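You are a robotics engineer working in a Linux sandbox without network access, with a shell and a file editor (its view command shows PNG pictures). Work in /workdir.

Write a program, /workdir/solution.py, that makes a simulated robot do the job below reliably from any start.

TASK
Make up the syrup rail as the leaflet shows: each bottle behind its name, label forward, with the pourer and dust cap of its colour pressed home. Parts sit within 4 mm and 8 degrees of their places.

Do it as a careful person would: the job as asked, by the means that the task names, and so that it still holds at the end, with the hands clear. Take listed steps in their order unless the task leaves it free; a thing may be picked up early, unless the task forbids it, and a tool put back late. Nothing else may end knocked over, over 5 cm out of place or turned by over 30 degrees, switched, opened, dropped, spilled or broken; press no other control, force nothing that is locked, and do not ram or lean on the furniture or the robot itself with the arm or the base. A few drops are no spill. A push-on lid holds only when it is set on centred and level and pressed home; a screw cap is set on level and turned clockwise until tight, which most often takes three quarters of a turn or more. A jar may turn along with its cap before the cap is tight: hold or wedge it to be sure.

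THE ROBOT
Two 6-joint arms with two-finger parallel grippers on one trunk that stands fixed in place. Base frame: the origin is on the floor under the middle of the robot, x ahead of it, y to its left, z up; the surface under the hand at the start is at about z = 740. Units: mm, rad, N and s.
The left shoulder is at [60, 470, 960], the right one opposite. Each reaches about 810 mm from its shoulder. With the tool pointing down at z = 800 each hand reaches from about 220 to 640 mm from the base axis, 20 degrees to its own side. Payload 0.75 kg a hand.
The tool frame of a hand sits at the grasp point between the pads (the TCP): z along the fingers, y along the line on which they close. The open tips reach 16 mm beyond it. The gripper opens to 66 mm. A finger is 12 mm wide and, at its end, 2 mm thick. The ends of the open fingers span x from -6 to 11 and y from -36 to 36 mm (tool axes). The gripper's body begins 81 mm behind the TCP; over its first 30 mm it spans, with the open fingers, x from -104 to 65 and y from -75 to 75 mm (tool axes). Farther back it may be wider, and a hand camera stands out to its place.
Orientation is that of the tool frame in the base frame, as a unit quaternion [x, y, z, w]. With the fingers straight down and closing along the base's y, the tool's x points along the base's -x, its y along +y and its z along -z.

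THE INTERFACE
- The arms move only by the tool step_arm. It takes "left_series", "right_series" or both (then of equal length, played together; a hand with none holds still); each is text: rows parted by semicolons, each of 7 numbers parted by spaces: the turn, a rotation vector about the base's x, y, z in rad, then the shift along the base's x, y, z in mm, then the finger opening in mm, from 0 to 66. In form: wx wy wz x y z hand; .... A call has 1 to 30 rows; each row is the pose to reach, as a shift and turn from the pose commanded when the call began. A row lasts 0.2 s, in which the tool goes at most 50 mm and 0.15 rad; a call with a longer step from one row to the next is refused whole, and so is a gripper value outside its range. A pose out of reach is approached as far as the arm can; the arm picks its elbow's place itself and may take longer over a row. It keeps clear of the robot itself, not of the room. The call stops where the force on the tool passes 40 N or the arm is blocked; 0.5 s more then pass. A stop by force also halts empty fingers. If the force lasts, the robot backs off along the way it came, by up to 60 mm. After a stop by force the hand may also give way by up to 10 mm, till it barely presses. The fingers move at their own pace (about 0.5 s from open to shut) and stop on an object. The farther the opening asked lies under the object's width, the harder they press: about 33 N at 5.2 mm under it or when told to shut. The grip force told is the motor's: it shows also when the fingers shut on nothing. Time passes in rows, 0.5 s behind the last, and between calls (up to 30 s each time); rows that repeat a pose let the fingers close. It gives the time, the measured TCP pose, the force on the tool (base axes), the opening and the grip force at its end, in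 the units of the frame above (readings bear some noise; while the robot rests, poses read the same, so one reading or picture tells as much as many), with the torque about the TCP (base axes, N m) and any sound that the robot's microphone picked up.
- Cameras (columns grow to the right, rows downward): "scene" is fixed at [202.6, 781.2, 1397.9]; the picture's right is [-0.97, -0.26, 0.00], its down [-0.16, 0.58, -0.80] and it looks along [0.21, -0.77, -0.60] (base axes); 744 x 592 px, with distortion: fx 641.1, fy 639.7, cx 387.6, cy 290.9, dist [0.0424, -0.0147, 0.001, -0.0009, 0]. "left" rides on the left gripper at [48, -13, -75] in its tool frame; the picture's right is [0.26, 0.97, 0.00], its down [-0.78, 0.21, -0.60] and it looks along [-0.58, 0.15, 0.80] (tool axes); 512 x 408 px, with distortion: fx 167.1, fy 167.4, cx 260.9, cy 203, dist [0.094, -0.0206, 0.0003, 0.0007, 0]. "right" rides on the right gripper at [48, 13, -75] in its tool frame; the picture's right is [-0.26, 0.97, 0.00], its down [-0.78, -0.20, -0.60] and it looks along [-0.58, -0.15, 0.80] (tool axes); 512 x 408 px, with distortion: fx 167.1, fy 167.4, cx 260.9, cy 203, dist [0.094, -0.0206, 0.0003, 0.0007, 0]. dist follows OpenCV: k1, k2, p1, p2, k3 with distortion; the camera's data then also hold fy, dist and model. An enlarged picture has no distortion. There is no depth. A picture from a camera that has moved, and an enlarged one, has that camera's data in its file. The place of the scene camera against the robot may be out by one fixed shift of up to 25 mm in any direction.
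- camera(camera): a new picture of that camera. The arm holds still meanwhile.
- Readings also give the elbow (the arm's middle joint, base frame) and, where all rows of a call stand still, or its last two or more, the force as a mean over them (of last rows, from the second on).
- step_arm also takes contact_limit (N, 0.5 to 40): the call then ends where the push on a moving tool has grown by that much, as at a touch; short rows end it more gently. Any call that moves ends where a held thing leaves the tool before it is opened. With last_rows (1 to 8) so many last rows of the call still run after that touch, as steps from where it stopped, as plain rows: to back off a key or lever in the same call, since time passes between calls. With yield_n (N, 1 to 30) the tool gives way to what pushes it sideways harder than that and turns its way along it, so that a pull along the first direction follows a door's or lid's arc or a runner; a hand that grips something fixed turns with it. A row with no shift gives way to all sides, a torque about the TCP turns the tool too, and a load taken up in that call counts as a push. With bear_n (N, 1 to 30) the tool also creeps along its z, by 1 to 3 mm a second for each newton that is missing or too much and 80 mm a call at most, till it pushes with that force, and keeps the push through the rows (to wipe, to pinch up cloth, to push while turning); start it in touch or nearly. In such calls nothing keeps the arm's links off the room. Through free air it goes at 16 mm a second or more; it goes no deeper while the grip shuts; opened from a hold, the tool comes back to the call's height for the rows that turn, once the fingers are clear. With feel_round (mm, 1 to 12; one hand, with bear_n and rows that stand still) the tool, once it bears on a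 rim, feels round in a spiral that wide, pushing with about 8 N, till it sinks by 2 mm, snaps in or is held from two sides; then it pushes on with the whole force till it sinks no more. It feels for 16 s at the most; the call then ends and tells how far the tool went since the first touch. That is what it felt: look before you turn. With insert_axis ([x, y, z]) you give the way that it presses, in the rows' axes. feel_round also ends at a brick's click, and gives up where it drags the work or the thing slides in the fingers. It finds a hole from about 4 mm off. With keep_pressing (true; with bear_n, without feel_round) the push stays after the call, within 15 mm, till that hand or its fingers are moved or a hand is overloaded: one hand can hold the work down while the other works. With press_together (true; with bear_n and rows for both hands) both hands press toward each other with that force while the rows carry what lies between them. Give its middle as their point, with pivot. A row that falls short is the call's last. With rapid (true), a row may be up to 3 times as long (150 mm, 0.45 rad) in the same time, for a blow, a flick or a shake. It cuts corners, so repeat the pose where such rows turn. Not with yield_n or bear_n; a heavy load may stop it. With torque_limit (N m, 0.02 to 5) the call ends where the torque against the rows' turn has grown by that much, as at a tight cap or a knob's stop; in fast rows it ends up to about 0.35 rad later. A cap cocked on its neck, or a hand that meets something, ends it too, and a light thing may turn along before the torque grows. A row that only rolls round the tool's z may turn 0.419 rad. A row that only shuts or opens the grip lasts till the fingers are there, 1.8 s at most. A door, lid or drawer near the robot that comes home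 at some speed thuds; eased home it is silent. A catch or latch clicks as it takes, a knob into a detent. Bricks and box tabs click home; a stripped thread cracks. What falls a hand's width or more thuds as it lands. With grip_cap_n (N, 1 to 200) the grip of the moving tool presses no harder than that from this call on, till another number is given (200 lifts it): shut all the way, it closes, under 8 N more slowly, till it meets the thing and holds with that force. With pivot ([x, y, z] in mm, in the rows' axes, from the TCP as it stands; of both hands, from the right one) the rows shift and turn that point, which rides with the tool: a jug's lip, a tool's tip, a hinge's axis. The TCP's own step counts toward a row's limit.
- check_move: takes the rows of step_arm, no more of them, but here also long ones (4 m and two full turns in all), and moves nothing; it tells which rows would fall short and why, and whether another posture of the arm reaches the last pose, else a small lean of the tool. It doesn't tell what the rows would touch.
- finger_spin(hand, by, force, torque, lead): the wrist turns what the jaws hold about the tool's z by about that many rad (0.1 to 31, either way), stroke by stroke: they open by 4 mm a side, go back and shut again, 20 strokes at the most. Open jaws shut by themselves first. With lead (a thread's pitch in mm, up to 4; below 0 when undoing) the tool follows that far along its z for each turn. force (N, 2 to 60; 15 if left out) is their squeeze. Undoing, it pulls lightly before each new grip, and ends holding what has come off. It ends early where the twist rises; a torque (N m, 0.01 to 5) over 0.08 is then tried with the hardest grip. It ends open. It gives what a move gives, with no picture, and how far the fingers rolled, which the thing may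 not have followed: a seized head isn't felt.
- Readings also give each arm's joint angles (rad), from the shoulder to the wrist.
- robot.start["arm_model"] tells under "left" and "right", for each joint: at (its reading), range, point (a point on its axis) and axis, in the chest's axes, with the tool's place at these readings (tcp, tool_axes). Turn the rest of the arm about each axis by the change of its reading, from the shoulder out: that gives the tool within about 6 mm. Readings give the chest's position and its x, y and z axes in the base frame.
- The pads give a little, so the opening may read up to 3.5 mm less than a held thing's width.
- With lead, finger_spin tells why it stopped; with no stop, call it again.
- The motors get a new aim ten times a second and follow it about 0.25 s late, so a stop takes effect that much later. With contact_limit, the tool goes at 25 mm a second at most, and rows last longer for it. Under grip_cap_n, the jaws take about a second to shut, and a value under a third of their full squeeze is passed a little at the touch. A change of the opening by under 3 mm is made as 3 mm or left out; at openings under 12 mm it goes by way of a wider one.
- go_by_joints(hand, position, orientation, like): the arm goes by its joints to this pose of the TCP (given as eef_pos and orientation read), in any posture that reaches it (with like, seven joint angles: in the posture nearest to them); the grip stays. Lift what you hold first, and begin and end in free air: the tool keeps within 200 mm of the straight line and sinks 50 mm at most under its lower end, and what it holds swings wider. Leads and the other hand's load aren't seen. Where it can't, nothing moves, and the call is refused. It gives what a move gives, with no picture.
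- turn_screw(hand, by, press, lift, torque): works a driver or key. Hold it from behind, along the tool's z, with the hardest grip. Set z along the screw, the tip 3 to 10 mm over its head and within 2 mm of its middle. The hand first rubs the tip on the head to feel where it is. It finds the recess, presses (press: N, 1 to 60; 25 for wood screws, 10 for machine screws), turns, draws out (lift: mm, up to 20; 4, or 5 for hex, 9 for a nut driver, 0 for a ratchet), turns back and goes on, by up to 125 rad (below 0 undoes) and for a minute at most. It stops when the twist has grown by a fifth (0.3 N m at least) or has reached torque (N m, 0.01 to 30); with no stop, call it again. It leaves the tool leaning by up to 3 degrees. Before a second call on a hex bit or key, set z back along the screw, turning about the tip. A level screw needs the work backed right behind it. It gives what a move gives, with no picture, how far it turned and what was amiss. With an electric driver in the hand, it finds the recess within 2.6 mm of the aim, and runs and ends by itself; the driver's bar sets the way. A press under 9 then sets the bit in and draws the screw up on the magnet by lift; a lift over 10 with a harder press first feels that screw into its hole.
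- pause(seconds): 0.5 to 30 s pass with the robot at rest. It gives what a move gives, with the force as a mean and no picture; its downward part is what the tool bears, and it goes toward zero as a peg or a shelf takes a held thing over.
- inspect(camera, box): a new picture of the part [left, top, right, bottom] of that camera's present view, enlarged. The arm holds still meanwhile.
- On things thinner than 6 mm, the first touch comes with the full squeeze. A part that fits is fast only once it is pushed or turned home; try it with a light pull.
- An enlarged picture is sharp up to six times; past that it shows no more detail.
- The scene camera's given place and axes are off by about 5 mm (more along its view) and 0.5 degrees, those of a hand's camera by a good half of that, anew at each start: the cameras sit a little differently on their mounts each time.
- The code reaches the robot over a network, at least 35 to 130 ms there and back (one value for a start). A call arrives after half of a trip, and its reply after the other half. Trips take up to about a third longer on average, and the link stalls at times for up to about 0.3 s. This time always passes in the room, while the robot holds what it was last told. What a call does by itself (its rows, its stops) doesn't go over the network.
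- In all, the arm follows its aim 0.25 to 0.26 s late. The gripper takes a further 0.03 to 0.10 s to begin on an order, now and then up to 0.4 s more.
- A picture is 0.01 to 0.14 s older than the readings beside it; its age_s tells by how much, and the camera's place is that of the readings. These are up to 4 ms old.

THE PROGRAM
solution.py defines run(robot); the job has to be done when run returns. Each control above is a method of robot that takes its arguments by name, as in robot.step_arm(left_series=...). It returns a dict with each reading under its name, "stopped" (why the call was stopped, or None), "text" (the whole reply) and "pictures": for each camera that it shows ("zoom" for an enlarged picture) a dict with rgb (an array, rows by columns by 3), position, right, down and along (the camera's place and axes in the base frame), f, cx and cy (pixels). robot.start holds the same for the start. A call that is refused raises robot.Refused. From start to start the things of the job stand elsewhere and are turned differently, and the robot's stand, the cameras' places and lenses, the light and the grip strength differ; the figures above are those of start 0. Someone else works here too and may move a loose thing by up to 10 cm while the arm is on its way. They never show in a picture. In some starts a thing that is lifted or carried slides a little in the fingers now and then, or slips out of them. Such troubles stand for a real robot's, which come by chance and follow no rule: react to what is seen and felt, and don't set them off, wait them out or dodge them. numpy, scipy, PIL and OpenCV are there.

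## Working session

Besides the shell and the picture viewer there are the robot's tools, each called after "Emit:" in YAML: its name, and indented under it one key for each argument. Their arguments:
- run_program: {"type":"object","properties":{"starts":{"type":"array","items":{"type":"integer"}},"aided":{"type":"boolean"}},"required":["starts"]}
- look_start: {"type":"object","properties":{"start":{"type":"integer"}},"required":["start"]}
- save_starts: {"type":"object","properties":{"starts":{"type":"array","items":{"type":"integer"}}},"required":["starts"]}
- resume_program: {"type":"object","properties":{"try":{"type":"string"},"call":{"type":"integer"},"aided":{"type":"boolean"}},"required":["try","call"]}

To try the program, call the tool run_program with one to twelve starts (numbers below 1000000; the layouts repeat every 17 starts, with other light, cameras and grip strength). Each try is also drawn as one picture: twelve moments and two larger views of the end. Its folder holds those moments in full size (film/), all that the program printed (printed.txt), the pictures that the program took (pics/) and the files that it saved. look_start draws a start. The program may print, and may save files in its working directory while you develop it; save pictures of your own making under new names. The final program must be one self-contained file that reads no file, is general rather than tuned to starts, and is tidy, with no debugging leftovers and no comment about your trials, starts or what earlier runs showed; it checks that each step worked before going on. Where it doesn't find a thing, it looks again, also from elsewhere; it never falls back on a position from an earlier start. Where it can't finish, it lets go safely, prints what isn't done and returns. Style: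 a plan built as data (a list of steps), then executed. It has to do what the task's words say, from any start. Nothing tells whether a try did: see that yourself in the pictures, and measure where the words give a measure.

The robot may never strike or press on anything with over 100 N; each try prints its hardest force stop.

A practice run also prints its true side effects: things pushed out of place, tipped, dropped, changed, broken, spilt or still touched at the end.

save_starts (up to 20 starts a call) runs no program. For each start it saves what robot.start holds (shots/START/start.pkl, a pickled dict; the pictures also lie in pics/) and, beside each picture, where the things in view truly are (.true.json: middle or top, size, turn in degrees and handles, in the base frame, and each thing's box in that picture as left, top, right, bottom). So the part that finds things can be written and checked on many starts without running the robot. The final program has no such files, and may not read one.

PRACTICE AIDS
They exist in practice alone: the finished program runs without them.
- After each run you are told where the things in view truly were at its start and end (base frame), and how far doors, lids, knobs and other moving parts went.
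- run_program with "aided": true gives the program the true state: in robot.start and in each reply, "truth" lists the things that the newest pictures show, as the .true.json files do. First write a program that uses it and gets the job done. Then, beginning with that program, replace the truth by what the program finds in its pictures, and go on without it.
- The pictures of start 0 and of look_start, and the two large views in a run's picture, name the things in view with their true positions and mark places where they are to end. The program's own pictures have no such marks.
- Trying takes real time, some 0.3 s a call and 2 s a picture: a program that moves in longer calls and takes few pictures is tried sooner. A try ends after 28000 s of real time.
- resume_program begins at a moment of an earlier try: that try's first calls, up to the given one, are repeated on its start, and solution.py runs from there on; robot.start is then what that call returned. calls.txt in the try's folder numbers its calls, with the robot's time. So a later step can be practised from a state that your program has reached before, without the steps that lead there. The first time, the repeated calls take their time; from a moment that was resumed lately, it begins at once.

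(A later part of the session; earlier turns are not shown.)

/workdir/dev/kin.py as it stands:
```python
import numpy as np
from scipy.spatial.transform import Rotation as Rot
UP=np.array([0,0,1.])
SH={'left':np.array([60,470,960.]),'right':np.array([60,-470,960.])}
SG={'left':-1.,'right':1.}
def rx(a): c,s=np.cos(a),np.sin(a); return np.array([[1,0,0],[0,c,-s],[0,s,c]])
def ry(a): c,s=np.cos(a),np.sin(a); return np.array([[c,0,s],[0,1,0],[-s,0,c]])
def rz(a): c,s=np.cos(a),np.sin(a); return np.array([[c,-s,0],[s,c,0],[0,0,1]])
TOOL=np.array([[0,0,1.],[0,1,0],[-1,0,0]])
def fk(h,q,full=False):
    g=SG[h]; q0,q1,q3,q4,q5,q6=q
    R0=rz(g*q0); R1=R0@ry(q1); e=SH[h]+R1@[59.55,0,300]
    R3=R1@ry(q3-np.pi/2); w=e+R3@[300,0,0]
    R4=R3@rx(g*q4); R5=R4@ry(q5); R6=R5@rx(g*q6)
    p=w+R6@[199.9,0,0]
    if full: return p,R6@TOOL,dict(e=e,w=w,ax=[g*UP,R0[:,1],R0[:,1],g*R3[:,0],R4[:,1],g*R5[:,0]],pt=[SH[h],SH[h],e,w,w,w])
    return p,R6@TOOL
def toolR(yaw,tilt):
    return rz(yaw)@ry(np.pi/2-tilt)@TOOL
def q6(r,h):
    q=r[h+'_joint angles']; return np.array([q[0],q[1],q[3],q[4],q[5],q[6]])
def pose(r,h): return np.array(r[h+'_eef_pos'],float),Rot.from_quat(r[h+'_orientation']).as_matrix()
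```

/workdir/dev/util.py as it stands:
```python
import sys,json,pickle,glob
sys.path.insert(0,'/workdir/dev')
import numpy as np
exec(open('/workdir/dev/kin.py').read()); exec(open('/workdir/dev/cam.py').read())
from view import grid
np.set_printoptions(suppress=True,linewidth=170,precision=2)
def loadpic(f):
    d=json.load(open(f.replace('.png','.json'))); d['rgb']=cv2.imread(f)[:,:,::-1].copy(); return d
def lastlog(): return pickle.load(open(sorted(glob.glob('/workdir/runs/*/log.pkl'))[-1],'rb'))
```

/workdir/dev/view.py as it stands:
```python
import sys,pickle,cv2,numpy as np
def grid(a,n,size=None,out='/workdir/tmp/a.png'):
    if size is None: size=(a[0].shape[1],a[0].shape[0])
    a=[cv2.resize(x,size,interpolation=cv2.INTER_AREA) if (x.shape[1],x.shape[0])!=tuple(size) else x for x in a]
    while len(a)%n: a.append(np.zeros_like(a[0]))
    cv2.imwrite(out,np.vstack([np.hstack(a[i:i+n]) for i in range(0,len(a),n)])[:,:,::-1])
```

Emit:
run_program:
  starts: [1]

```text
start 1: the program ran to its end; ended at 72 s after 47 calls; force stops 0; side effects: none; picture: runs/005_start1/film.png
truly, at the start (base frame, mm): bottle rail middle [572.0, -42.0, 756.0], turned -76.0 degrees; mint bottle middle [664.0, -422.0, 810.0], turned -43.0 degrees; honey bottle middle [693.0, 209.0, 810.0], turned -144.0 degrees; berry bottle middle [529.0, -309.0, 810.0], turned -129.0 degrees; violet bottle middle [582.0, 288.0, 810.0], turned -111.0 degrees; orgeat bottle middle [575.0, 205.0, 810.0], turned -91.0 degrees; green pourer middle [407.0, -295.0, 779.0], turned -90.0 degrees; green dust cap middle [517.0, 198.0, 756.0], turned -67.0 degrees; yellow pourer middle [404.0, -69.0, 753.0], turned -132.0 degrees; yellow dust cap middle [470.0, 307.0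, 756.0], turned -63.0 degrees; red pourer middle [407.0, -345.0, 779.0], turned -90.0 degrees; red dust cap middle [380.0, 12.0, 748.0], turned -156.0 degrees; purple pourer middle [406.0, -195.0, 779.0], turned -90.0 degrees; purple dust cap middle [446.0, 239.0, 756.0], turned -89.0 degrees; blue pourer middle [407.0, -245.0, 779.0], turned -90.0 degrees; blue dust cap middle [436.0, 110.0, 756.0], turned -111.0 degrees
truly, at the end (base frame, mm): bottle rail middle [572.0, -42.0, 756.0], turned -76.0 degrees; mint bottle middle [664.0, -422.0, 810.0], turned -43.0 degrees; honey bottle middle [693.0, 209.0, 810.0], turned -144.0 degrees; berry bottle middle [529.0, -309.0, 810.0], turned -129.0 degrees; violet bottle middle [582.0, 288.0, 810.0], turned -111.0 degrees; orgeat bottle middle [575.0, 205.0, 810.0], turned -91.0 degrees; green pourer middle [407.0, -295.0, 779.0], turned -90.0 degrees; green dust cap middle [517.0, 198.0, 756.0], turned -67.0 degrees; yellow pourer middle [404.0, -69.0, 753.0], turned -132.0 degrees; yellow dust cap middle [470.0, 307.0, 756.0], turned -63.0 degrees; red pourer middle [407.0, -345.0, 779.0], turned -90.0 degrees; red dust cap middle [380.0, 12.0, 748.0], turned -156.0 degrees; purple pourer middle [406.0, -195.0, 779.0], turned -90.0 degrees; purple dust cap middle [446.0, 239.0, 756.0], turned -89.0 degrees; blue pourer middle [407.0, -245.0, 779.0], turned -90.0 degrees; blue dust cap middle [436.0, 110.0, 756.0], turned -111.0 degrees
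96] [3.6, -4.5, 1.0]
y-1 26.7 [ -1.6   6.2 -14.8] [ 756  483 1449  -68  545   96] [-3.5, 2.4, -1.3]
y-1 27.5 [ -1.5   6.1 -14.3] [ 756  483 1447  -68  546   96] [-7.9, 8.0, -2.7]
y-1 28.4 [ -0.9   6.  -13.8] [ 756  483 1445  -68  548   99] [-6.9, 8.3, -2.1]
y-1 29.2 [ -0.8   4.7 -12.5] [ 757  483 1442  -72  548  103] [-8.3, 9.4, -2.7]
y-1 30.0 [ -0.7   3.4 -10.9] [ 759  483 1438  -77  548  112] [-8.8, 10.3, -2.3]
y-1 30.9 [ -1.1   2.5 -10.1] [ 763  483 1435  -79  550  115] [-9.5, 10.8, -2.1]
y-1 31.7 [-1.7  1.2 -9.6] [ 764  483 1433  -82  553  119] [-9.3, 9.7, -1.7]
pause5 37.3 [-1.2  0.4 -8.4] [ 766  485 1428  -82  553  119] [-5.0, 6.0, -0.5]
z+2 38.2 [-1.6  0.7 -8.8] [ 766  485 1428  -82  557  119] [-8.4, 8.1, -1.6]
z+2 39.0 [-2.   1.  -9.3] [ 766  485 1426  -82  562  119] [-8.5, 8.1, -3.5]
z+2 39.8 [-1.6  0.9 -8. ] [ 766  485 1422  -82  567  119] [-9.6, 8.1, -2.9]
z+2 40.7 [-1.4  0.6 -6.8] [ 766  485 1417  -82  574  117] [-9.1, 8.5, -3.6]
z+2 41.5 [-1.6  0.7 -6.8] [ 766  485 1415  -82  576  117] [-6.3, 6.4, -3.4]
z+2 42.4 [-1.8  1.  -6.6] [ 766  485 1414  -80  583  117] [-6.5, 6.7, -4.6]
z-2 43.2 [-1.6  0.8 -6.1] [ 766  485 1412  -80  585  117] [-0.9, 1.4, -0.5]
z-2 44.0 [-1.3  0.2 -5.2] [ 766  485 1410  -80  579  117] [0.6, -0.2, 1.8]
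z-2 44.9 [-0.6 -0.4 -4.6] [ 766  485 1412  -80  574  117] [-0.6, 0.4, 2.2]
z-2 45.7 [-0.2 -0.9 -4.3] [ 766  485 1412  -80  571  117] [2.0, -1.2, 2.8]
z-2 46.6 [-0.4 -0.7 -5.5] [ 766  485 1415  -82  562  119] [4.4, -3.2, 2.9]
z-2 47.4 [-0.3 -0.9 -6. ] [ 766  487 1419  -82  557  119] [3.6, -2.9, 4.4]
z-2 48.2 [-0.5 -0.7 -7.7] [ 766  487 1426  -84  548  120] [3.5, -2.7, 4.2]
z-2 49.1 [-0.2 -1.  -7.8] [ 766  487 1426  -86  545  124] [2.1, -0.6, 4.5]
z+30 49.9 [-3.6  1.6 -6.2] [ 768  487 1401  -82  611  119] [-1.7, 3.0, -5.3]
pause1 51.5 [-3.3  1.3 -4.5] [ 768  485 1398  -82  614  119] [-1.6, 1.3, -6.2]
pause1 53.2 [-3.4  0.8 -3.5] [ 768  485 1396  -80  614  117] [-0.3, 0.7, -4.8]
pause1 54.8 [-3.3  0.7 -2.7] [ 768  485 1396  -80  614  117] [0.6, 0.3, -5.0]
pause5 60.4 [-2.8 -0.1 -0.4] [ 770  482 1393  -80  616  117] [1.0, -0.5, -3.4]
z-30 61.3 [-2.3 -1.1 -8.5] [ 768  483 1435  -84  539  122] [2.2, -2.9, 5.0]
pause1 62.9 [ -2.7  -0.8 -10.2] [ 768  483 1440  -86  536  122] [1.1, -2.5, 4.0]
pause1 64.5 [ -2.6  -0.4 -10.9] [ 768  483 1440  -86  536  124] [1.0, -1.1, 5.1]
pause1 66.1 [ -2.8  -0.5 -11.5] [ 768  485 1442  -86  536  124] [0.0, 0.6, 2.9]
pause5 71.8 [ -3.2   0.1 -13. ] [ 768  485 1443  -87  534  124] [-0.9, 1.2, 2.5]
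```

```bash
cd /workdir; head -16 runs/005_start1/printed.txt
```

```text
pause1 3.8 [-1.6 -0.1 -4.6] [ 764  478 1428  -73  555  112] [1.9, -1.5, 4.4]
pause1 5.4 [-1.7  0.1 -5.2] [ 764  478 1428  -75  555  112] [0.5, -0.6, 3.9]
pause1 7.0 [-1.9  0.3 -5.9] [ 764  480 1429  -75  553  112] [0.3, -0.9, 2.9]
pause5 12.7 [-1.7  0.6 -7.4] [ 764  482 1431  -75  553  112] [-2.2, 2.1, 2.6]
pause5 18.3 [-1.8  1.1 -8.2] [ 764  482 1431  -75  553  112] [-2.3, 1.9, 1.8]
zero 19.1 [-1.8  1.1 -8.3] [ 764  482 1431  -75  553  112] [-2.3, 0.8, 1.4]
zero 20.0 [-1.8  1.1 -8.5] [ 764  483 1431  -75  553  112] [-2.7, 2.3, 1.7]
y+1 20.8 [-1.8  1.1 -8.6] [ 764  483 1431  -75  553  112] [-1.8, 0.6, 2.4]
y+1 21.6 [ -1.4   2.3 -10. ] [ 763  483 1435  -73  552  106] [4.5, -5.6, 3.0]
y+1 22.5 [ -1.3   3.9 -11.7] [ 759  483 1440  -72  548  103] [4.4, -5.7, 3.0]
y+1 23.3 [ -1.3   4.3 -12.1] [ 759  483 1442  -70  548   99] [1.5, -2.7, 2.4]
y+1 24.2 [ -1.5   4.6 -12.7] [ 757  483 1443  -70  548   99] [5.5, -6.9, 2.3]
y+1 25.0 [ -1.6   6.  -14.6] [ 756  483 1449  -68  546   96] [6.5, -7.1, 2.3]
y-1 25.8 [ -1.6   6.2 -14.8] [ 756  483 1449  -68  545   96] [3.6, -4.5, 1.0]
y-1 26.7 [ -1.6   6.2 -14.8] [ 756  483 1449  -68  545   96] [-3.5, 2.4, -1.3]
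y-1 27.5 [ -1.5   6.1 -14.3] [ 756  483 1447  -68  546   96] [-7.9, 8.0, -2.7]
```

```bash
cd /workdir; cat >> dev/kin.py <<'E'
LO=np.array([-3.054,-1.815,0.035,-3.054,-1.832,-3.054]); HI=np.array([3.054,1.221,3.106,3.054,2.199,3.054])
def ik(h,p,R,like=None):
    g=SG[h]; d=p-199.9*R[:,2]-SH[h]; head=np.arctan2(d[1],d[0]); r=np.hypot(d[0],d[1]); D=np.hypot(r,d[2])
    L1=np.hypot(59.55,300); a0=np.arctan2(59.55,300); L2=300.
    if D>L1+L2-.01: return None
    q1=np.arctan2(r,d[2])-np.arccos((L1*L1+D*D-L2*L2)/(2*L1*D))-a0
    q3=np.arccos((D*D-L1*L1-L2*L2)/(2*L1*L2))+a0
    M=(rz(head)@ry(q1+q3-np.pi/2)).T@R@TOOL.T
    out=[]
    for s in (1,-1):
        b=s*np.arccos(np.clip(M[0,0],-1,1))
        a=np.arctan2(s*M[1,0],-s*M[2,0]); c=np.arctan2(s*M[0,1],s*M[0,2])
        out.append(np.array([g*head,q1,q3,g*a,b,g*c]))
    if like is None: like=np.zeros(6)
    return min(out,key=lambda q:np.abs(q-like)[3:].sum())
def jac(h,q):
    p,R,F=fk(h,q,True)
    return np.array([np.r_[np.cross(a,p-o),a] for a,o in zip(F['ax'],F['pt'])]).T
E
cat > dev/e4.py <<'E'
def run(robot):
    rng=np.random.default_rng(int(abs(robot.start['left_eef_pos'][0])*10)); log=[]; qc={}; cmd={}
    def rec(r,rows): log.append((rows,{h:qc[h].copy() for h in qc},{k:v for k,v in r.items() if k not in('pictures','text','arm_model')}))
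    def rnd(h):
        while True:
            p=np.array([rng.uniform(330,560),-SG[h]*rng.uniform(170,430),rng.uniform(930,1010)]); d=p-SH[h]
            R=toolR(np.arctan2(d[1],d[0])+rng.uniform(-.5,.5),rng.uniform(0,.9)); q=ik(h,p,R)
            if q is not None and q[4]>.3 and q[2]>.6: return q
    for h in SH:
        q=rnd(h); p,R=fk(h,q)
        r=robot.go_by_joints(hand=h,position=list(p),orientation=list(Rot.from_matrix(R).as_quat()),like=list(np.insert(q,2,0))); qc[h]=q
    rec(r,None)
    def go(Q):
        kw={}
        for h in SH:
            p0,R0=fk(h,qc[h]); rows=[]
            for q in Q[h]:
                p,R=fk(h,q); rows.append(np.r_[Rot.from_matrix(R@R0.T).as_rotvec(),p-p0,66])
            kw[h+'_series']=';'.join(' '.join(f'{v:.6f}' for v in x) for x in rows)
        r=robot.step_arm(**kw)
        for h in SH: qc[h]=Q[h][-1]
        if r['stopped']: print(r['stopped'])
        rec(r,Q)
    for post in range(6):
        base={h:rnd(h) for h in SH}
        go({h:[qc[h]+(base[h]-qc[h])*k/14 for k in range(1,15)] for h in SH})
        for k in range(24):
            if k%8==7: rec(robot.pause(seconds=3),None); continue
            n=rng.integers(1,4)
            Q={}
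            for h in SH:
                t=qc[h]+np.clip(base[h]+rng.uniform(-1,1,6)*[.02,.035,.035,.04,.04,.04]-qc[h],-1,1)*(rng.random(6)<.8)
                d=fk(h,t)[0]-fk(h,qc[h])[0]; t=qc[h]+(t-qc[h])*min(1,45/np.linalg.norm(d+1e-9),.14/(1e-9+Rot.from_matrix(fk(h,t)[1]@fk(h,qc[h])[1].T).magnitude()))
                Q[h]=[t]*n
            go(Q)
    pickle.dump(log,open('log.pkl','wb'))
E
cat dev/kin.py dev/cam.py dev/ebase.py dev/e4.py > solution.py
python3 -c "
exec(open('dev/util.py').read())
for h in SH:
  for q in ([.5,.3,1.2,.4,.6,-.3],[.5,.3,1.2,.4,-.6,-.3]):
    print(ik(h,*fk(h,q),like=np.array(q)))
"
```

```text
[ 0.5  0.3  1.2  0.4  0.6 -0.3]
[ 0.5  0.3  1.2  0.4 -0.6 -0.3]
[ 0.5  0.3  1.2  0.4  0.6 -0.3]
[ 0.5  0.3  1.2  0.4 -0.6 -0.3]
```

Emit:
run_program:
  starts: [1,2,3]

```text
start 1: the program ran to its end; ended at 224 s after 152 calls; force stops 0; side effects: none; picture: runs/006_start1/film.png
truly, at the start (base frame, mm): bottle rail middle [572.0, -42.0, 756.0], turned -76.0 degrees; mint bottle middle [664.0, -422.0, 810.0], turned -43.0 degrees; honey bottle middle [693.0, 209.0, 810.0], turned -144.0 degrees; berry bottle middle [529.0, -309.0, 810.0], turned -129.0 degrees; violet bottle middle [582.0, 288.0, 810.0], turned -111.0 degrees; orgeat bottle middle [575.0, 205.0, 810.0], turned -91.0 degrees; green pourer middle [407.0, -295.0, 779.0], turned -90.0 degrees; green dust cap middle [517.0, 198.0, 756.0], turned -67.0 degrees; yellow pourer middle [404.0, -69.0, 753.0], turned -132.0 degrees; yellow dust cap middle [470.0, 307.0, 756.0], turned -63.0 degrees; red pourer middle [407.0, -345.0, 779.0], turned -90.0 degrees; red dust cap middle [380.0, 12.0, 748.0], turned -156.0 degrees; purple pourer middle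 [406.0, -195.0, 779.0], turned -90.0 degrees; purple dust cap middle [446.0, 239.0, 756.0], turned -89.0 degrees; blue pourer middle [407.0, -245.0, 779.0], turned -90.0 degrees; blue dust cap middle [436.0, 110.0, 756.0], turned -111.0 degrees
truly, at the end (base frame, mm): bottle rail middle [572.0, -42.0, 756.0], turned -76.0 degrees; mint bottle middle [664.0, -422.0, 810.0], turned -43.0 degrees; honey bottle middle [693.0, 209.0, 810.0], turned -144.0 degrees; berry bottle middle [529.0, -309.0, 810.0], turned -129.0 degrees; violet bottle middle [582.0, 288.0, 810.0], turned -111.0 degrees; orgeat bottle middle [575.0, 205.0, 810.0], turned -91.0 degrees; green pourer middle [407.0, -295.0, 779.0], turned -90.0 degrees; green dust cap middle [517.0, 198.0, 756.0], turned -67.0 degrees; yellow pourer middle [404.0, -69.0, 753.0], turned -132.0 degrees; red pourer middle [407.0, -345.0, 779.0], turned -90.0 degrees; red dust cap middle [380.0, 12.0, 748.0], turned -156.0 degrees; purple pourer middle [406.0, -195.0, 779.0], turned -90.0 degrees; purple dust cap middle [446.0, 239.0, 756.0], turned -89.0 degrees; blue pourer middle [407.0, -245.0, 779.0], turned -90.0 degrees; blue dust cap middle [436.0, 110.0, 756.0], turned -111.0 degrees; pourer block middle [407.0, -245.0, 749.0], turned -90.0 degrees

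start 2: the program ran to its end; ended at 209 s after 152 calls; force stops 0; side effects: none; picture: runs/006_start2/film.png
truly, at the start (base frame, mm): bottle rail middle [538.0, -28.0, 756.0], turned -85.0 degrees; mint bottle middle [454.0, -421.0, 810.0], turned -11.0 degrees; honey bottle middle [595.0, 218.0, 810.0], turned -39.0 degrees; berry bottle middle [672.0, -301.0, 810.0], turned -125.0 degrees; violet bottle middle [433.0, 332.0, 810.0], turned -90.0 degrees; orgeat bottle middle [501.0, 254.0, 810.0], turned -4.0 degrees; green pourer middle [389.0, -235.0, 779.0], turned -95.0 degrees; green dust cap middle [449.0, 80.0, 756.0], turned -93.0 degrees; yellow pourer middle [402.0, -85.0, 779.0], turned -95.0 degrees; yellow dust cap middle [407.0, 279.0, 756.0], turned -83.0 degrees; red pourer middle [384.0, -284.0, 779.0], turned -95.0 degrees; red dust cap middle [429.0, -3.0, 756.0], turned -89.0 degrees; purple pourer middle [398.0, -135.0, 779.0], turned -95.0 degrees; purple dust cap middle [428.0, 210.0, 748.0], turned -111.0 degrees; blue pourer middle [393.0, -185.0, 779.0], turned -95.0 degrees; blue dust cap middle [438.0, 137.0, 756.0], turned -124.0 degrees
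truly, at the end (base frame, mm): bottle rail middle [538.0, -28.0, 756.0], turned -85.0 degrees; mint bottle middle [454.0, -421.0, 810.0], turned -11.0 degrees; honey bottle middle [595.0, 218.0, 810.0], turned -39.0 degrees; berry bottle middle [672.0, -301.0, 810.0], turned -125.0 degrees; violet bottle middle [433.0, 332.0, 810.0], turned -90.0 degrees; orgeat bottle middle [501.0, 254.0, 810.0], turned -4.0 degrees; green pourer middle [389.0, -235.0, 779.0], turned -95.0 degrees; green dust cap middle [449.0, 80.0, 756.0], turned -93.0 degrees; yellow pourer middle [402.0, -85.0, 779.0], turned -95.0 degrees; yellow dust cap middle [407.0, 279.0, 756.0], turned -83.0 degrees; red pourer middle [384.0, -284.0, 779.0], turned -95.0 degrees; red dust cap middle [429.0, -3.0, 756.0], turned -89.0 degrees; purple pourer middle [398.0, -135.0, 779.0], turned -95.0 degrees; purple dust cap middle [428.0, 210.0, 748.0], turned -111.0 degrees; blue pourer middle [393.0, -185.0, 779.0], turned -95.0 degrees; blue dust cap middle [438.0, 137.0, 756.0], turned -124.0 degrees

start 3: the program ran to its end; ended at 213 s after 152 calls; force stops 0; side effects: none; picture: runs/006_start3/film.png
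truly, at the start (base frame, mm): bottle rail middle [549.0, 3.0, 756.0], turned -94.0 degrees; mint bottle middle [477.0, -353.0, 810.0], turned -68.0 degrees; honey bottle middle [598.0, 260.0, 810.0], turned -125.0 degrees; berry bottle middle [667.0, -221.0, 810.0], turned -165.0 degrees; violet bottle middle [602.0, 369.0, 810.0], turned -78.0 degrees; orgeat bottle middle [500.0, 307.0, 810.0], turned -103.0 degrees; green pourer middle [428.0, -206.0, 779.0], turned -88.0 degrees; green dust cap middle [463.0, 158.0, 756.0], turned -128.0 degrees; yellow pourer middle [421.0, -56.0, 779.0], turned -88.0 degrees; yellow dust cap middle [479.0, 247.0, 756.0], turned -113.0 degrees; red pourer middle [430.0, -256.0, 779.0], turned -88.0 degrees; red dust cap middle [400.0, 15.0, 748.0], turned -134.0 degrees; purple pourer middle [423.0, -106.0, 779.0], turned -88.0 degrees; purple dust cap middle [429.0, 262.0, 748.0], turned 114.0 degrees; blue pourer middle [426.0, -156.0, 779.0], turned -88.0 degrees; blue dust cap middle [369.0, 141.0, 756.0], turned -86.0 degrees
truly, at the end (base frame, mm): bottle rail middle [549.0, 3.0, 756.0], turned -94.0 degrees; mint bottle middle [477.0, -353.0, 810.0], turned -68.0 degrees; honey bottle middle [598.0, 260.0, 810.0], turned -125.0 degrees; berry bottle middle [667.0, -221.0, 810.0], turned -165.0 degrees; violet bottle middle [602.0, 369.0, 810.0], turned -78.0 degrees; orgeat bottle middle [500.0, 307.0, 810.0], turned -103.0 degrees; green pourer middle [428.0, -206.0, 779.0], turned -88.0 degrees; green dust cap middle [463.0, 158.0, 756.0], turned -128.0 degrees; yellow pourer middle [421.0, -56.0, 779.0], turned -88.0 degrees; yellow dust cap middle [479.0, 247.0, 756.0], turned -113.0 degrees; red pourer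 middle [430.0, -256.0, 779.0], turned -88.0 degrees; red dust cap middle [400.0, 15.0, 748.0], turned -134.0 degrees; purple pourer middle [423.0, -106.0, 779.0], turned -88.0 degrees; purple dust cap middle [429.0, 262.0, 748.0], turned 114.0 degrees; blue pourer middle [426.0, -156.0, 779.0], turned -88.0 degrees; blue dust cap middle [369.0, 141.0, 756.0], turned -86.0 degrees
```

```bash
cd /workdir; ls -la --time-style=full-iso runs/006*/log.pkl; cat > tmp/t.py <<'E'
exec(open('dev/util.py').read())
def grav(h,q):
    # features for gravity torque: horizontal lever of unit masses at elbow, wrist, tool point, tool-side offset
    p,R,F=fk(h,q,True)
    def tq(x,first): return np.array([np.cross(x-o,[0,0,-1])@a if i<=first else 0 for i,(a,o) in enumerate(zip(F['ax'],F['pt']))])/1000
    return np.array([tq(F['e'],1),tq(F['w'],2)-tq(F['e'],2),tq(p,5)-tq(F['w'],5),tq(F['w']+100*R[:,0],5)-tq(F['w'],5)])
np.set_printoptions(precision=3)
for s in (1,2,3):
  L=pickle.load(open(f'runs/006_start{s}/log.pkl','rb'))
  for h in SH:
    E=[];T=[];G=[];Q=[]
    for rows,qc,r in L:
        qm=ik(h,*pose(r,h),like=q6(r,h)); J=jac(h,qm); J[:3]/=1000
        E.append(qc[h]-qm); T.append(J.T@np.r_[r[h+'_force'],r[h+'_ft_torque']]); G.append(grav(h,qm)); Q.append(qm-q6(r,h))
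    E,T,G,Q=map(np.array,(E,T,G,Q))
    print(s,h,'ik-joint',Q.mean(0)*1000,Q.std(0)*1000)
    for j in range(6):
        A=np.c_[T[:,j],G[:,:,j],np.ones(len(E))]
        # regress torque on error and gravity
        A=np.c_[E[:,j],G[:,:,j],np.ones(len(E))]; x=np.linalg.lstsq(A,T[:,j],rcond=1e-6)[0]; res=T[:,j]-A@x
        print('  j',j,'kp %.1f'%-x[0],'grav',x[1:5],'c %.3f'%x[5],'res %.3f'%res.std(),'T range',np.percentile(T[:,j],[3,97]),'E',np.percentile(E[:,j],[3,97]))
E
python3 tmp/t.py
```

```text
-rw-r--r-- 1 agent agent 232695 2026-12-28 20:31:52.747363461 +0000 runs/006_start1/log.pkl
-rw-r--r-- 1 agent agent 232392 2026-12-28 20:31:45.507363155 +0000 runs/006_start2/log.pkl
-rw-r--r-- 1 agent agent 232272 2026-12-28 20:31:44.679363120 +0000 runs/006_start3/log.pkl
1 left ik-joint [-0.149 -0.493  0.128  0.132 -0.303  0.501] [0.833 0.754 1.039 1.747 1.299 1.965]
  j 0 kp 38.7 grav [0. 0. 0. 0.] c 0.050 res 0.375 T range [-0.742  0.855] E [-0.007  0.008]
  j 1 kp 49.5 grav [-1.97  24.075  4.867  6.737] c -7.000 res 1.186 T range [-2.135  2.873] E [-0.041  0.002]
  j 2 kp 211.6 grav [  0.    104.12    8.304  10.671] c -30.778 res 1.713 T range [-3.756  4.155] E [-0.026  0.007]
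  j 3 kp 10.3 grav [ 0.    -0.     1.072 -0.122] c 0.001 res 0.143 T range [-0.268  0.302] E [-0.01  0.01]
  j 4 kp 31.3 grav [ -0.     -0.      3.992 -33.285] c -3.107 res 1.405 T range [-2.4    2.436] E [-0.01   0.012]
  j 5 kp -0.1 grav [-0.     0.     0.     6.854] c 0.000 res 0.044 T range [-0.09   0.079] E [-0.01   0.013]
1 right ik-joint [-0.27  -0.62   0.229  0.442 -0.301  0.326] [0.892 0.83  0.962 1.509 1.444 1.968]
  j 0 kp 25.3 grav [0. 0. 0. 0.] c 0.010 res 0.351 T range [-0.752  0.73 ] E [-0.005  0.009]
  j 1 kp 27.4 grav [ -4.439  39.052  51.938 -27.687] c -16.199 res 0.977 T range [-1.679  2.382] E [-0.033  0.007]
  j 2 kp 260.1 grav [ 0.     8.489 27.813 -8.206] c -6.808 res 1.447 T range [-3.804  4.22 ] E [-0.023  0.006]
  j 3 kp 8.3 grav [ 0.     0.    -1.423 -1.968] c -0.003 res 0.231 T range [-0.53   0.499] E [-0.006  0.01 ]
  j 4 kp 3.7 grav [-0.    -0.    22.93  10.421] c -0.449 res 1.393 T range [-2.441  2.316] E [-0.012  0.008]
  j 5 kp 1.2 grav [ 0.     0.    -0.     7.848] c -0.004 res 0.050 T range [-0.112  0.082] E [-0.01   0.013]
2 left ik-joint [-0.026 -0.584  0.331 -0.363 -0.362  1.173] [0.913 0.882 1.009 2.086 1.168 2.34 ]
  j 0 kp 22.7 grav [0. 0. 0. 0.] c 0.041 res 0.448 T range [-0.767  0.829] E [-0.005  0.012]
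  j 1 kp 55.5 grav [-17.471  63.406 -25.456 102.576] c -6.766 res 1.085 T range [-1.89   2.639] E [-0.038  0.005]
  j 2 kp 237.1 grav [  0.    -30.972 -12.207  32.031] c 9.928 res 1.420 T range [-3.661  3.961] E [-0.023  0.004]
  j 3 kp -1.2 grav [-0.     0.     0.826  0.371] c 0.007 res 0.197 T range [-0.292  0.453] E [-0.021  0.008]
  j 4 kp 23.1 grav [-0.    -0.     1.042  2.4  ] c -0.023 res 1.245 T range [-2.138  2.114] E [-0.01   0.011]
  j 5 kp 0.1 grav [ 0.  -0.  -0.   6.5] c 0.008 res 0.053 T range [-0.093  0.102] E [-0.012  0.028]
2 right ik-joint [-0.117 -0.478  0.094  0.089 -0.414  0.765] [0.898 0.824 1.026 1.453 1.22  1.618]
  j 0 kp 43.9 grav [0. 0. 0. 0.] c -0.024 res 0.299 T range [-0.675  0.581] E [-0.007  0.007]
  j 1 kp 30.3 grav [-6.368 82.616 -2.761 58.282] c -17.552 res 0.894 T range [-1.622  2.333] E [-0.038  0.001]
  j 2 kp 196.9 grav [ 0.    26.364  2.976 32.583] c -5.604 res 1.580 T range [-3.399  3.585] E [-0.021  0.008]
  j 3 kp 2.7 grav [-0.    -0.    -0.306  0.34 ] c -0.007 res 0.179 T range [-0.342  0.349] E [-0.01   0.008]
  j 4 kp -0.8 grav [-0.    -0.     1.871 -4.248] c -0.531 res 1.303 T range [-2.38  2.16] E [-0.011  0.012]
  j 5 kp 2.5 grav [ 0.     0.    -0.     6.133] c 0.007 res 0.039 T range [-0.08   0.087] E [-0.009  0.011]
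3 left ik-joint [ 0.023 -0.559  0.551  0.311 -0.612  0.421] [0.826 0.784 1.12  1.807 1.568 2.062]
  j 0 kp 45.8 grav [0. 0. 0. 0.] c 0.048 res 0.409 T range [-0.891  0.839] E [-0.004  0.005]
  j 1 kp 65.2 grav [-3.055 35.285 19.132 -5.406] c -12.431 res 1.107 T range [-2.051  2.73 ] E [-0.039  0.001]
  j 2 kp 290.4 grav [  0.    -12.111  35.072 -46.035] c -4.873 res 1.161 T range [-3.553  3.866] E [-0.018  0.007]
  j 3 kp 6.6 grav [0.    0.    1.099 0.11 ] c 0.008 res 0.211 T range [-0.437  0.361] E [-0.012  0.011]
  j 4 kp 20.3 grav [-0.     0.    17.655  6.251] c -0.932 res 1.225 T range [-2.212  2.075] E [-0.012  0.007]
  j 5 kp 1.1 grav [-0.     0.     0.    11.376] c 0.003 res 0.052 T range [-0.102  0.094] E [-0.011  0.012]
3 right ik-joint [ 0.186 -0.482  0.243 -0.369 -0.463  1.086] [0.733 0.784 1.187 1.472 1.453 1.801]
  j 0 kp 57.1 grav [0. 0. 0. 0.] c 0.011 res 0.313 T range [-0.697  0.627] E [-0.005  0.005]
  j 1 kp 55.0 grav [ -4.736  14.176   4.368 -10.328] c -5.229 res 1.197 T range [-1.991  2.791] E [-0.039  0.002]
  j 2 kp 238.9 grav [ -0.     26.923  15.379 -20.728] c -11.739 res 1.564 T range [-3.617  3.704] E [-0.018  0.006]
  j 3 kp 9.5 grav [-0.     0.     1.815  0.639] c 0.003 res 0.131 T range [-0.246  0.262] E [-0.006  0.007]
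  j 4 kp 24.3 grav [  0.      0.      9.027 -20.985] c -2.425 res 1.372 T range [-2.683  2.605] E [-0.012  0.01 ]
  j 5 kp 1.7 grav [-0.     0.     0.     4.871] c -0.009 res 0.042 T range [-0.09   0.083] E [-0.01   0.008]
```

```bash
cd /workdir; python3 -c "import matplotlib" ; python3 -c "import numba"; which gcc g++ cc; cat >> dev/util.py <<'E'
def scatter(pts,W=380,H=300,title='',lines=False):
    im=np.full((H,W,3),255,np.uint8); allp=np.vstack([np.c_[x,y] for x,y,c in pts]); lo,hi=allp.min(0),allp.max(0); hi=np.where(hi>lo,hi,lo+1)
    f=lambda p:(int(10+(p[0]-lo[0])/(hi[0]-lo[0])*(W-20)),int(H-10-(p[1]-lo[1])/(hi[1]-lo[1])*(H-45)))
    z=f((0,0)); cv2.line(im,(z[0],0),(z[0],H),(200,200,200)); cv2.line(im,(0,z[1]),(W,z[1]),(200,200,200))
    for x,y,c in pts:
        P=[f(p) for p in zip(x,y)]
        for p in P: cv2.circle(im,p,2,c,-1)
        if lines: cv2.polylines(im,[np.array(P)],False,c)
    cv2.putText(im,title,(3,12),0,.42,(0,0,0)); cv2.putText(im,'x %.3g..%.3g y %.3g..%.3g'%(lo[0],hi[0],lo[1],hi[1]),(3,27),0,.42,(0,0,0)); cv2.rectangle(im,(0,0),(W-1,H-1),(0,0,0))
    return im
E
cat > tmp/t.py <<'E'
exec(open('dev/util.py').read())
ims=[];ims2=[]
D={}
for s in (1,2):
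  L=pickle.load(open(f'runs/006_start{s}/log.pkl','rb'))
  for h in SH:
    E=[];T=[];Q=[];P=[]
    for rows,qc,r in L:
        qm=q6(r,h); J=jac(h,qm); J[:3]/=1000
        E.append(qc[h]-qm); T.append(J.T@np.r_[r[h+'_force'],r[h+'_ft_torque']]); Q.append(qm); P.append(rows is None)
    D[s,h]=list(map(np.array,(E,T,Q,P)))
cols=[(255,0,0),(0,150,0),(0,0,255),(200,150,0)]
for j in range(6):
    ims.append(scatter([(E[:,j],T[:,j],c) for (E,T,Q,P),c in zip(D.values(),cols)],title=f'T vs e j{j}'))
    ims2.append(scatter([(np.clip(np.diff(Q[:,j]),-.03,.03)[~P[1:]],E[1:,j][~P[1:]],c) for (E,T,Q,P),c in zip(D.values(),cols)],title=f'e vs dq j{j}'))
grid(ims+ims2,4)
E
python3 tmp/t.py
```

```text
Traceback (most recent call last):
  File "<string>", line 1, in <module>
    import matplotlib
ModuleNotFoundError: No module named 'matplotlib'
Traceback (most recent call last):
  File "<string>", line 1, in <module>
    import numba
ModuleNotFoundError: No module named 'numba'
which: no gcc in (/usr/local/sbin:/usr/local/bin:/usr/sbin:/usr/bin:/sbin:/bin)
which: no g++ in (/usr/local/sbin:/usr/local/bin:/usr/sbin:/usr/bin:/sbin:/bin)
which: no cc in (/usr/local/sbin:/usr/local/bin:/usr/sbin:/usr/bin:/sbin:/bin)
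```

View /workdir/tmp/a.png

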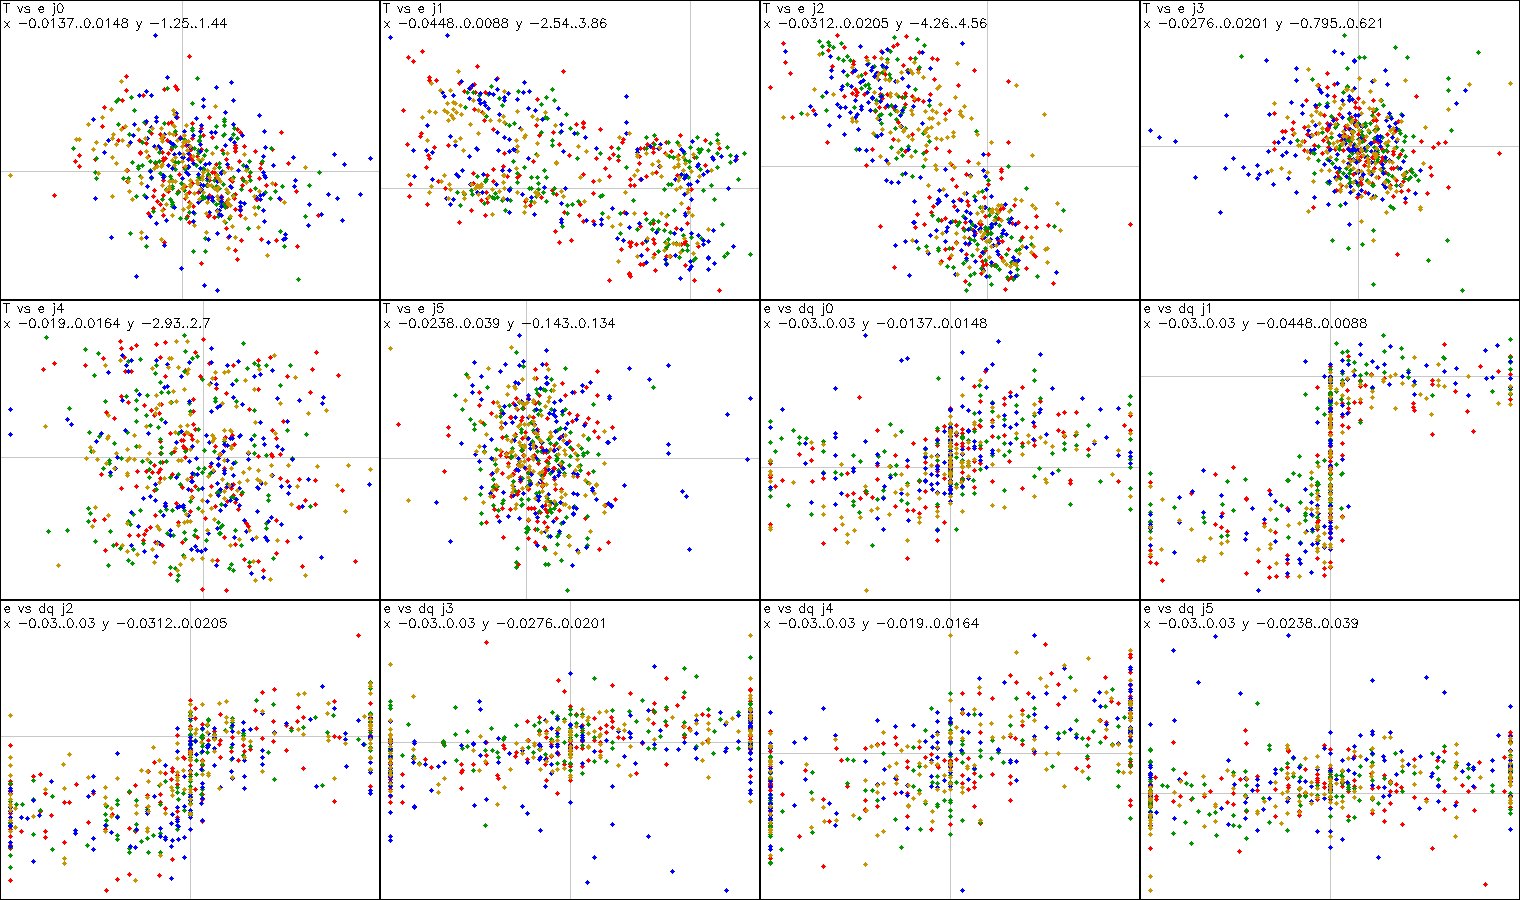

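```bash
cd /workdir; cat > tmp/t.py <<'E'
exec(open('dev/util.py').read())
L=pickle.load(open(f'runs/006_start2/log.pkl','rb')); h='left'
qp=None
for rows,qc,r in L[1:42]:
    qm=q6(r,h)
    if qp is not None: print('n',0 if rows is None else len(rows[h]),'t %.1f'%r['time'],'dcmd',np.round((qc[h]-cp)*1000).astype(int),'dq',np.round((qm-qp)*1000).astype(int),'e',np.round((qc[h]-qm)*1000).astype(int), np.round(fk(h,qc[h])[0]-r[h+'_eef_pos'],1))
    qp=qm;cp=qc[h]
E
python3 tmp/t.py
```

```text
n 2 t 8.1 dcmd [ 10  23  18  39 -31 -24] dq [ 10  26   0  26 -19 -12] e [ 5  0  4  3 -8  2] [ 0.  -2.4 -1. ]
n 1 t 8.8 dcmd [  0 -43   0   0  41   0] dq [ 0 -5  3  0 28  0] e [  5 -38   1   3   5   2] [-0.8 -2.3 13.7]
n 2 t 9.7 dcmd [-26  38 -17 -77  29  20] dq [-28  -4   0 -69  31   7] e [  6   3 -17  -5   3  15] [ 3.9 -2.   3.4]
n 2 t 10.7 dcmd [  0  11  -6  17 -31   9] dq [  0  13  -7  10 -21  15] e [  6   1 -16   2  -8   9] [ 5.8 -3.9  3.6]
n 2 t 11.6 dcmd [25 -2 10 36  0  9] dq [ 25   0   5  35 -12   9] e [  7  -1 -10   3   4   9] [ 2.2 -4.   3.4]
n 2 t 12.6 dcmd [ -7  -9  17 -39  14   0] dq [ -2   0  12 -35   9   4] e [  1 -10  -6  -1  10   5] [ 0.3 -0.4  5.1]
n 3 t 13.7 dcmd [  0  -9 -27  61  15 -17] dq [  0   0 -13  56  16 -13] e [  1 -19 -20   4   8   1] [ 4.1 -2.4 12. ]
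n 0 t 17.2 dcmd [0 0 0 0 0 0] dq [ 0  0 -4  0  1  0] e [  1 -19 -16   4   7   1] [ 3.8 -2.2 11.3]
n 2 t 18.2 dcmd [  0  22 -14 -71 -62   0] dq [  0   3 -17 -68 -50   0] e [  1  -1 -12   1  -5   1] [ 4.6 -1.8  3.9]
n 2 t 19.2 dcmd [  2 -35  44  17   0 -17] dq [  0   0  22  15   0 -14] e [  4 -36  10   2  -5  -2] [-1.5 -1.5 10.8]
n 2 t 20.1 dcmd [  5  32 -26  28  13   0] dq [  7   2 -12  25  10   0] e [ 2 -6 -4  6 -1 -2] [ 1.7 -2.   3.4]
n 2 t 21.1 dcmd [-29   0 -29   5  43   0] dq [-23   2 -23  10  35  -1] e [-4 -8 -9  1  7 -1] [2.  1.3 5.1]
n 2 t 22.0 dcmd [ 33   0   0 -26 -68  27] dq [ 28   0  -1 -21 -54  24] e [ 1 -8 -8 -4 -7  2] [ 4.  -0.8  5.4]
n 1 t 22.7 dcmd [-14 -15  38   0  50  -6] dq [-7  0 24 -3 38  0] e [ -6 -23   6  -1   5  -4] [-1.5  3.1  6.6]
n 3 t 23.9 dcmd [  3 -14   0  37  24  19] dq [ 0 -2  4 37 28 11] e [ -2 -35   2  -1   1   5] [ 0.5  0.7 12.2]
n 0 t 27.4 dcmd [0 0 0 0 0 0] dq [-2 -2  1  0  2  0] e [  0 -33   1  -1  -1   5] [ 1.   0.5 12.1]
n 2 t 28.4 dcmd [  7   0 -42  11 -56 -42] dq [  0   0 -31   8 -49 -44] e [  6 -33 -11   2  -8   7] [ 4.6 -3.9 15.8]
n 3 t 29.5 dcmd [  0 -11   1 -48   0 -11] dq [  0  -5  -4 -45  -3  -9] e [  6 -39  -6  -1  -5   5] [ 3.  -2.8 17. ]
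n 1 t 30.2 dcmd [ -6   3  29 -29   4  51] dq [  0   0  20 -26   0  49] e [  0 -36   3  -4   0   7] [-0.2  0.8 12.9]
n 2 t 31.2 dcmd [ -4  30  11  53   1 -39] dq [  0   0  14  45  -2 -26] e [-4 -7  1  4  3 -6] [-0.5  0.9  2. ]
n 3 t 32.3 dcmd [  0   0   0 -41  17 -15] dq [ -3   0   3 -31  14 -25] e [-1 -7 -2 -6  5  4] [0.3 1.2 2.9]
n 3 t 33.4 dcmd [ -4  10 -17   0  33  61] dq [-2  2 -2 -5 33 58] e [ -3   1 -17  -1   5   7] [4.4 0.1 4. ]
n 1 t 34.2 dcmd [  0 -49  -6   0   0 -27] dq [ -2 -14  -5   0   2 -14] e [ -1 -34 -19  -1   3  -6] [ 5.8 -0.2 17.9]
n 0 t 37.7 dcmd [0 0 0 0 0 0] dq [ 2 -4 -3  0  0  0] e [ -3 -30 -16  -1   3  -6] [ 4.9 -0.  15.9]
n 14 t 41.2 dcmd [ 391  117 -136 -684 -559 1381] dq [ 386   87 -137 -676 -548 1368] e [  2   0 -14  -8  -8   6] [ 3.7 -3.3  7.7]
n 1 t 42.0 dcmd [  0 -30  -4   3  17 -28] dq [  3   0   0  -5  10 -12] e [ -1 -31 -19   0  -1  -9] [ 2.7 -1.2 24. ]
n 3 t 43.1 dcmd [ -3  26   0 -38   8  39] dq [ -1   0  -3 -26  11  23] e [ -3  -5 -16 -12  -4   7] [ 4.5 -0.3 10.1]
n 3 t 44.3 dcmd [  0  32 -25   0 -38  10] dq [  0  27 -25  -4 -33   9] e [ -3   0 -16  -8  -9   8] [ 5.2 -1.8  7.7]
n 3 t 45.4 dcmd [ 11   0  18   0  53 -30] dq [  7   0   4  -5  40 -18] e [ 2  0 -2 -3  4 -4] [ 0.3 -0.3  0.9]
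n 1 t 46.4 dcmd [-16 -27   0  55 -73   2] dq [-11   0   0  54 -60  -3] e [ -3 -27  -2  -2  -9   2] [ 1.1  0.4 16.4]
n 1 t 47.2 dcmd [19  0 -5 -9 66  0] dq [11  0  2 -7 48  0] e [  5 -27 -10  -4   9   2] [-0.9 -1.6 17.1]
n 1 t 47.9 dcmd [  0   0  17 -34   0 -34] dq [  1   0   7 -26   8 -32] e [  4 -27   1 -12   1   0] [-0.9  0.2 14.2]
n 0 t 51.4 dcmd [0 0 0 0 0 0] dq [ 0  0  1 -2  2 -3] e [  4 -27   0 -10  -1   3] [-0.4 -0.5 14.5]
n 2 t 52.4 dcmd [-15   0   4  30   0  69] dq [-8  0  2 21  0 64] e [ -3 -27   2  -1  -1   8] [-0.5  1.1 12.8]
n 3 t 53.5 dcmd [ 10   0   8   0 -52 -48] dq [  3  -2   7   7 -51 -45] e [  4 -25   2  -8  -3   5] [-1.4 -1.4 13.3]
n 3 t 54.6 dcmd [-20  14   8  11  26 -20] dq [-16   0   9   2  21 -14] e [  0 -11   1   1   2  -1] [-0.4  1.5  5.2]
n 2 t 55.6 dcmd [-5 19  0 18 21 11] dq [-3 10  3 19 20 10] e [-2 -2 -2  0  3  0] [0.7 1.4 1.3]
n 1 t 56.4 dcmd [ 14 -43  10 -63 -15  11] dq [  5  -3   9 -45  -7  -1] e [  6 -41  -1 -18  -4  11] [-0.6 -2.4 23.3]
n 2 t 57.5 dcmd [  0 -16 -39  30  13  42] dq [  4 -12 -26  10   8  50] e [  2 -45 -13   2   0   3] [ 0.5 -2.  28.2]
n 2 t 58.4 dcmd [ -1  -4  25 -13  -7 -12] dq [  0  -7  10   0  -3 -12] e [  2 -41   1 -11  -3   3] [-1.1 -0.2 22. ]
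```

```bash
cd /workdir; cat > dev/e5.py <<'E'
def run(robot):
    log=[]; qc={}
    def rec(r,rows): log.append((rows,{h:qc[h].copy() for h in qc},{k:v for k,v in r.items() if k not in('pictures','text','arm_model')}))
    for h in SH:
        p=np.array([480,-SG[h]*150,950.]); R=toolR(SG[h]*.6,.5); q=ik(h,p,R)
        r=robot.go_by_joints(hand=h,position=list(p),orientation=list(Rot.from_matrix(R).as_quat()),like=list(np.insert(q,2,0))); qc[h]=q
    rec(r,None)
    def go(Q):
        kw={}
        for h in SH:
            p0,R0=fk(h,qc[h]); rows=[]
            for q in Q[h]:
                p,R=fk(h,q); rows.append(np.r_[Rot.from_matrix(R@R0.T).as_rotvec(),p-p0,66])
            kw[h+'_series']=';'.join(' '.join(f'{v:.6f}' for v in x) for x in rows)
        r=robot.step_arm(**kw)
        for h in SH: qc[h]=Q[h][-1]
        if r['stopped']: print(r['stopped'])
        rec(r,Q)
    def st(d,n=1): go({h:[qc[h]+np.array(d)/1000]*n for h in SH})
    for k in range(6): st([0]*6)
    for k in range(14): st([2,0,0,0,0,0])
    for k in range(14): st([-2,0,0,0,0,0])
    for k in range(5): st([20,0,0,0,0,0]); st([-20,0,0,0,0,0])
    for k in range(5): st([20,0,0,0,0,0],4); st([-20,0,0,0,0,0],4)
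    for k in range(16): st([0,3,0,0,0,0])
    for k in range(16): st([0,-3,0,0,0,0])
    for k in range(12): st([0,0,3,0,0,0])
    for k in range(12): st([0,0,-3,0,0,0])
    for k in range(10): st([0,0,0,3,3,3])
    for k in range(10): st([0,0,0,-3,-3,-3])
    pickle.dump(log,open('log.pkl','wb'))
E
cat dev/kin.py dev/cam.py dev/ebase.py dev/e5.py > solution.py
```

```text
(no output)
```

Emit:
run_program:
  starts: [2]

```text
start 2: the program ran to its end; ended at 106 s after 132 calls; force stops 0; side effects: none; picture: runs/007_start2/film.png
truly, at the start (base frame, mm): bottle rail middle [538.0, -28.0, 756.0], turned -85.0 degrees; mint bottle middle [454.0, -421.0, 810.0], turned -11.0 degrees; honey bottle middle [595.0, 218.0, 810.0], turned -39.0 degrees; berry bottle middle [672.0, -301.0, 810.0], turned -125.0 degrees; violet bottle middle [433.0, 332.0, 810.0], turned -90.0 degrees; orgeat bottle middle [501.0, 254.0, 810.0], turned -4.0 degrees; green pourer middle [389.0, -235.0, 779.0], turned -95.0 degrees; green dust cap middle [449.0, 80.0, 756.0], turned -93.0 degrees; yellow pourer middle [402.0, -85.0, 779.0], turned -95.0 degrees; yellow dust cap middle [407.0, 279.0, 756.0], turned -83.0 degrees; red pourer middle [384.0, -284.0, 779.0], turned -95.0 degrees; red dust cap middle [429.0, -3.0, 756.0], turned -89.0 degrees; purple pourer middle [398.0, -135.0, 779.0], turned -95.0 degrees; purple dust cap middle [428.0, 210.0, 748.0], turned -111.0 degrees; blue pourer middle [393.0, -185.0, 779.0], turned -95.0 degrees; blue dust cap middle [438.0, 137.0, 756.0], turned -124.0 degrees
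truly, at the end (base frame, mm): bottle rail middle [538.0, -28.0, 756.0], turned -85.0 degrees; mint bottle middle [454.0, -421.0, 810.0], turned -11.0 degrees; honey bottle middle [595.0, 218.0, 810.0], turned -39.0 degrees; berry bottle middle [672.0, -301.0, 810.0], turned -125.0 degrees; violet bottle middle [433.0, 332.0, 810.0], turned -90.0 degrees; orgeat bottle middle [501.0, 254.0, 810.0], turned -4.0 degrees; green pourer middle [389.0, -235.0, 779.0], turned -95.0 degrees; green dust cap middle [449.0, 80.0, 756.0], turned -93.0 degrees; yellow pourer middle [402.0, -85.0, 779.0], turned -95.0 degrees; yellow dust cap middle [407.0, 279.0, 756.0], turned -83.0 degrees; red pourer middle [384.0, -284.0, 779.0], turned -95.0 degrees; red dust cap middle [429.0, -3.0, 756.0], turned -89.0 degrees; purple pourer middle [398.0, -135.0, 779.0], turned -95.0 degrees; purple dust cap middle [428.0, 210.0, 748.0], turned -111.0 degrees; blue pourer middle [393.0, -185.0, 779.0], turned -95.0 degrees; blue dust cap middle [438.0, 137.0, 756.0], turned -124.0 degrees
```

```bash
cd /workdir; cat > tmp/t.py <<'E'
exec(open('dev/util.py').read())
L=lastlog(); ims=[]
D={h:(np.array([qc[h] for _,qc,r in L]),np.array([(ik(h,*pose(r,h),like=q6(r,h))+q6(r,h))/2 for _,qc,r in L])) for h in SH}
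t=np.arange(len(L))
for j in range(6):
    C=D['left'][0][:,j]
    ims.append(scatter([(t,(C-C[0])*1000,(0,0,0))]+[(t,(D[h][1][:,j]-D[h][0][0,j])*1000,c) for h,c in zip(SH,[(255,0,0),(0,0,255)])],W=760,H=300,title=f'j{j}',lines=True))
grid(ims,2)
E
python3 tmp/t.py
```

```text
(no output)
```

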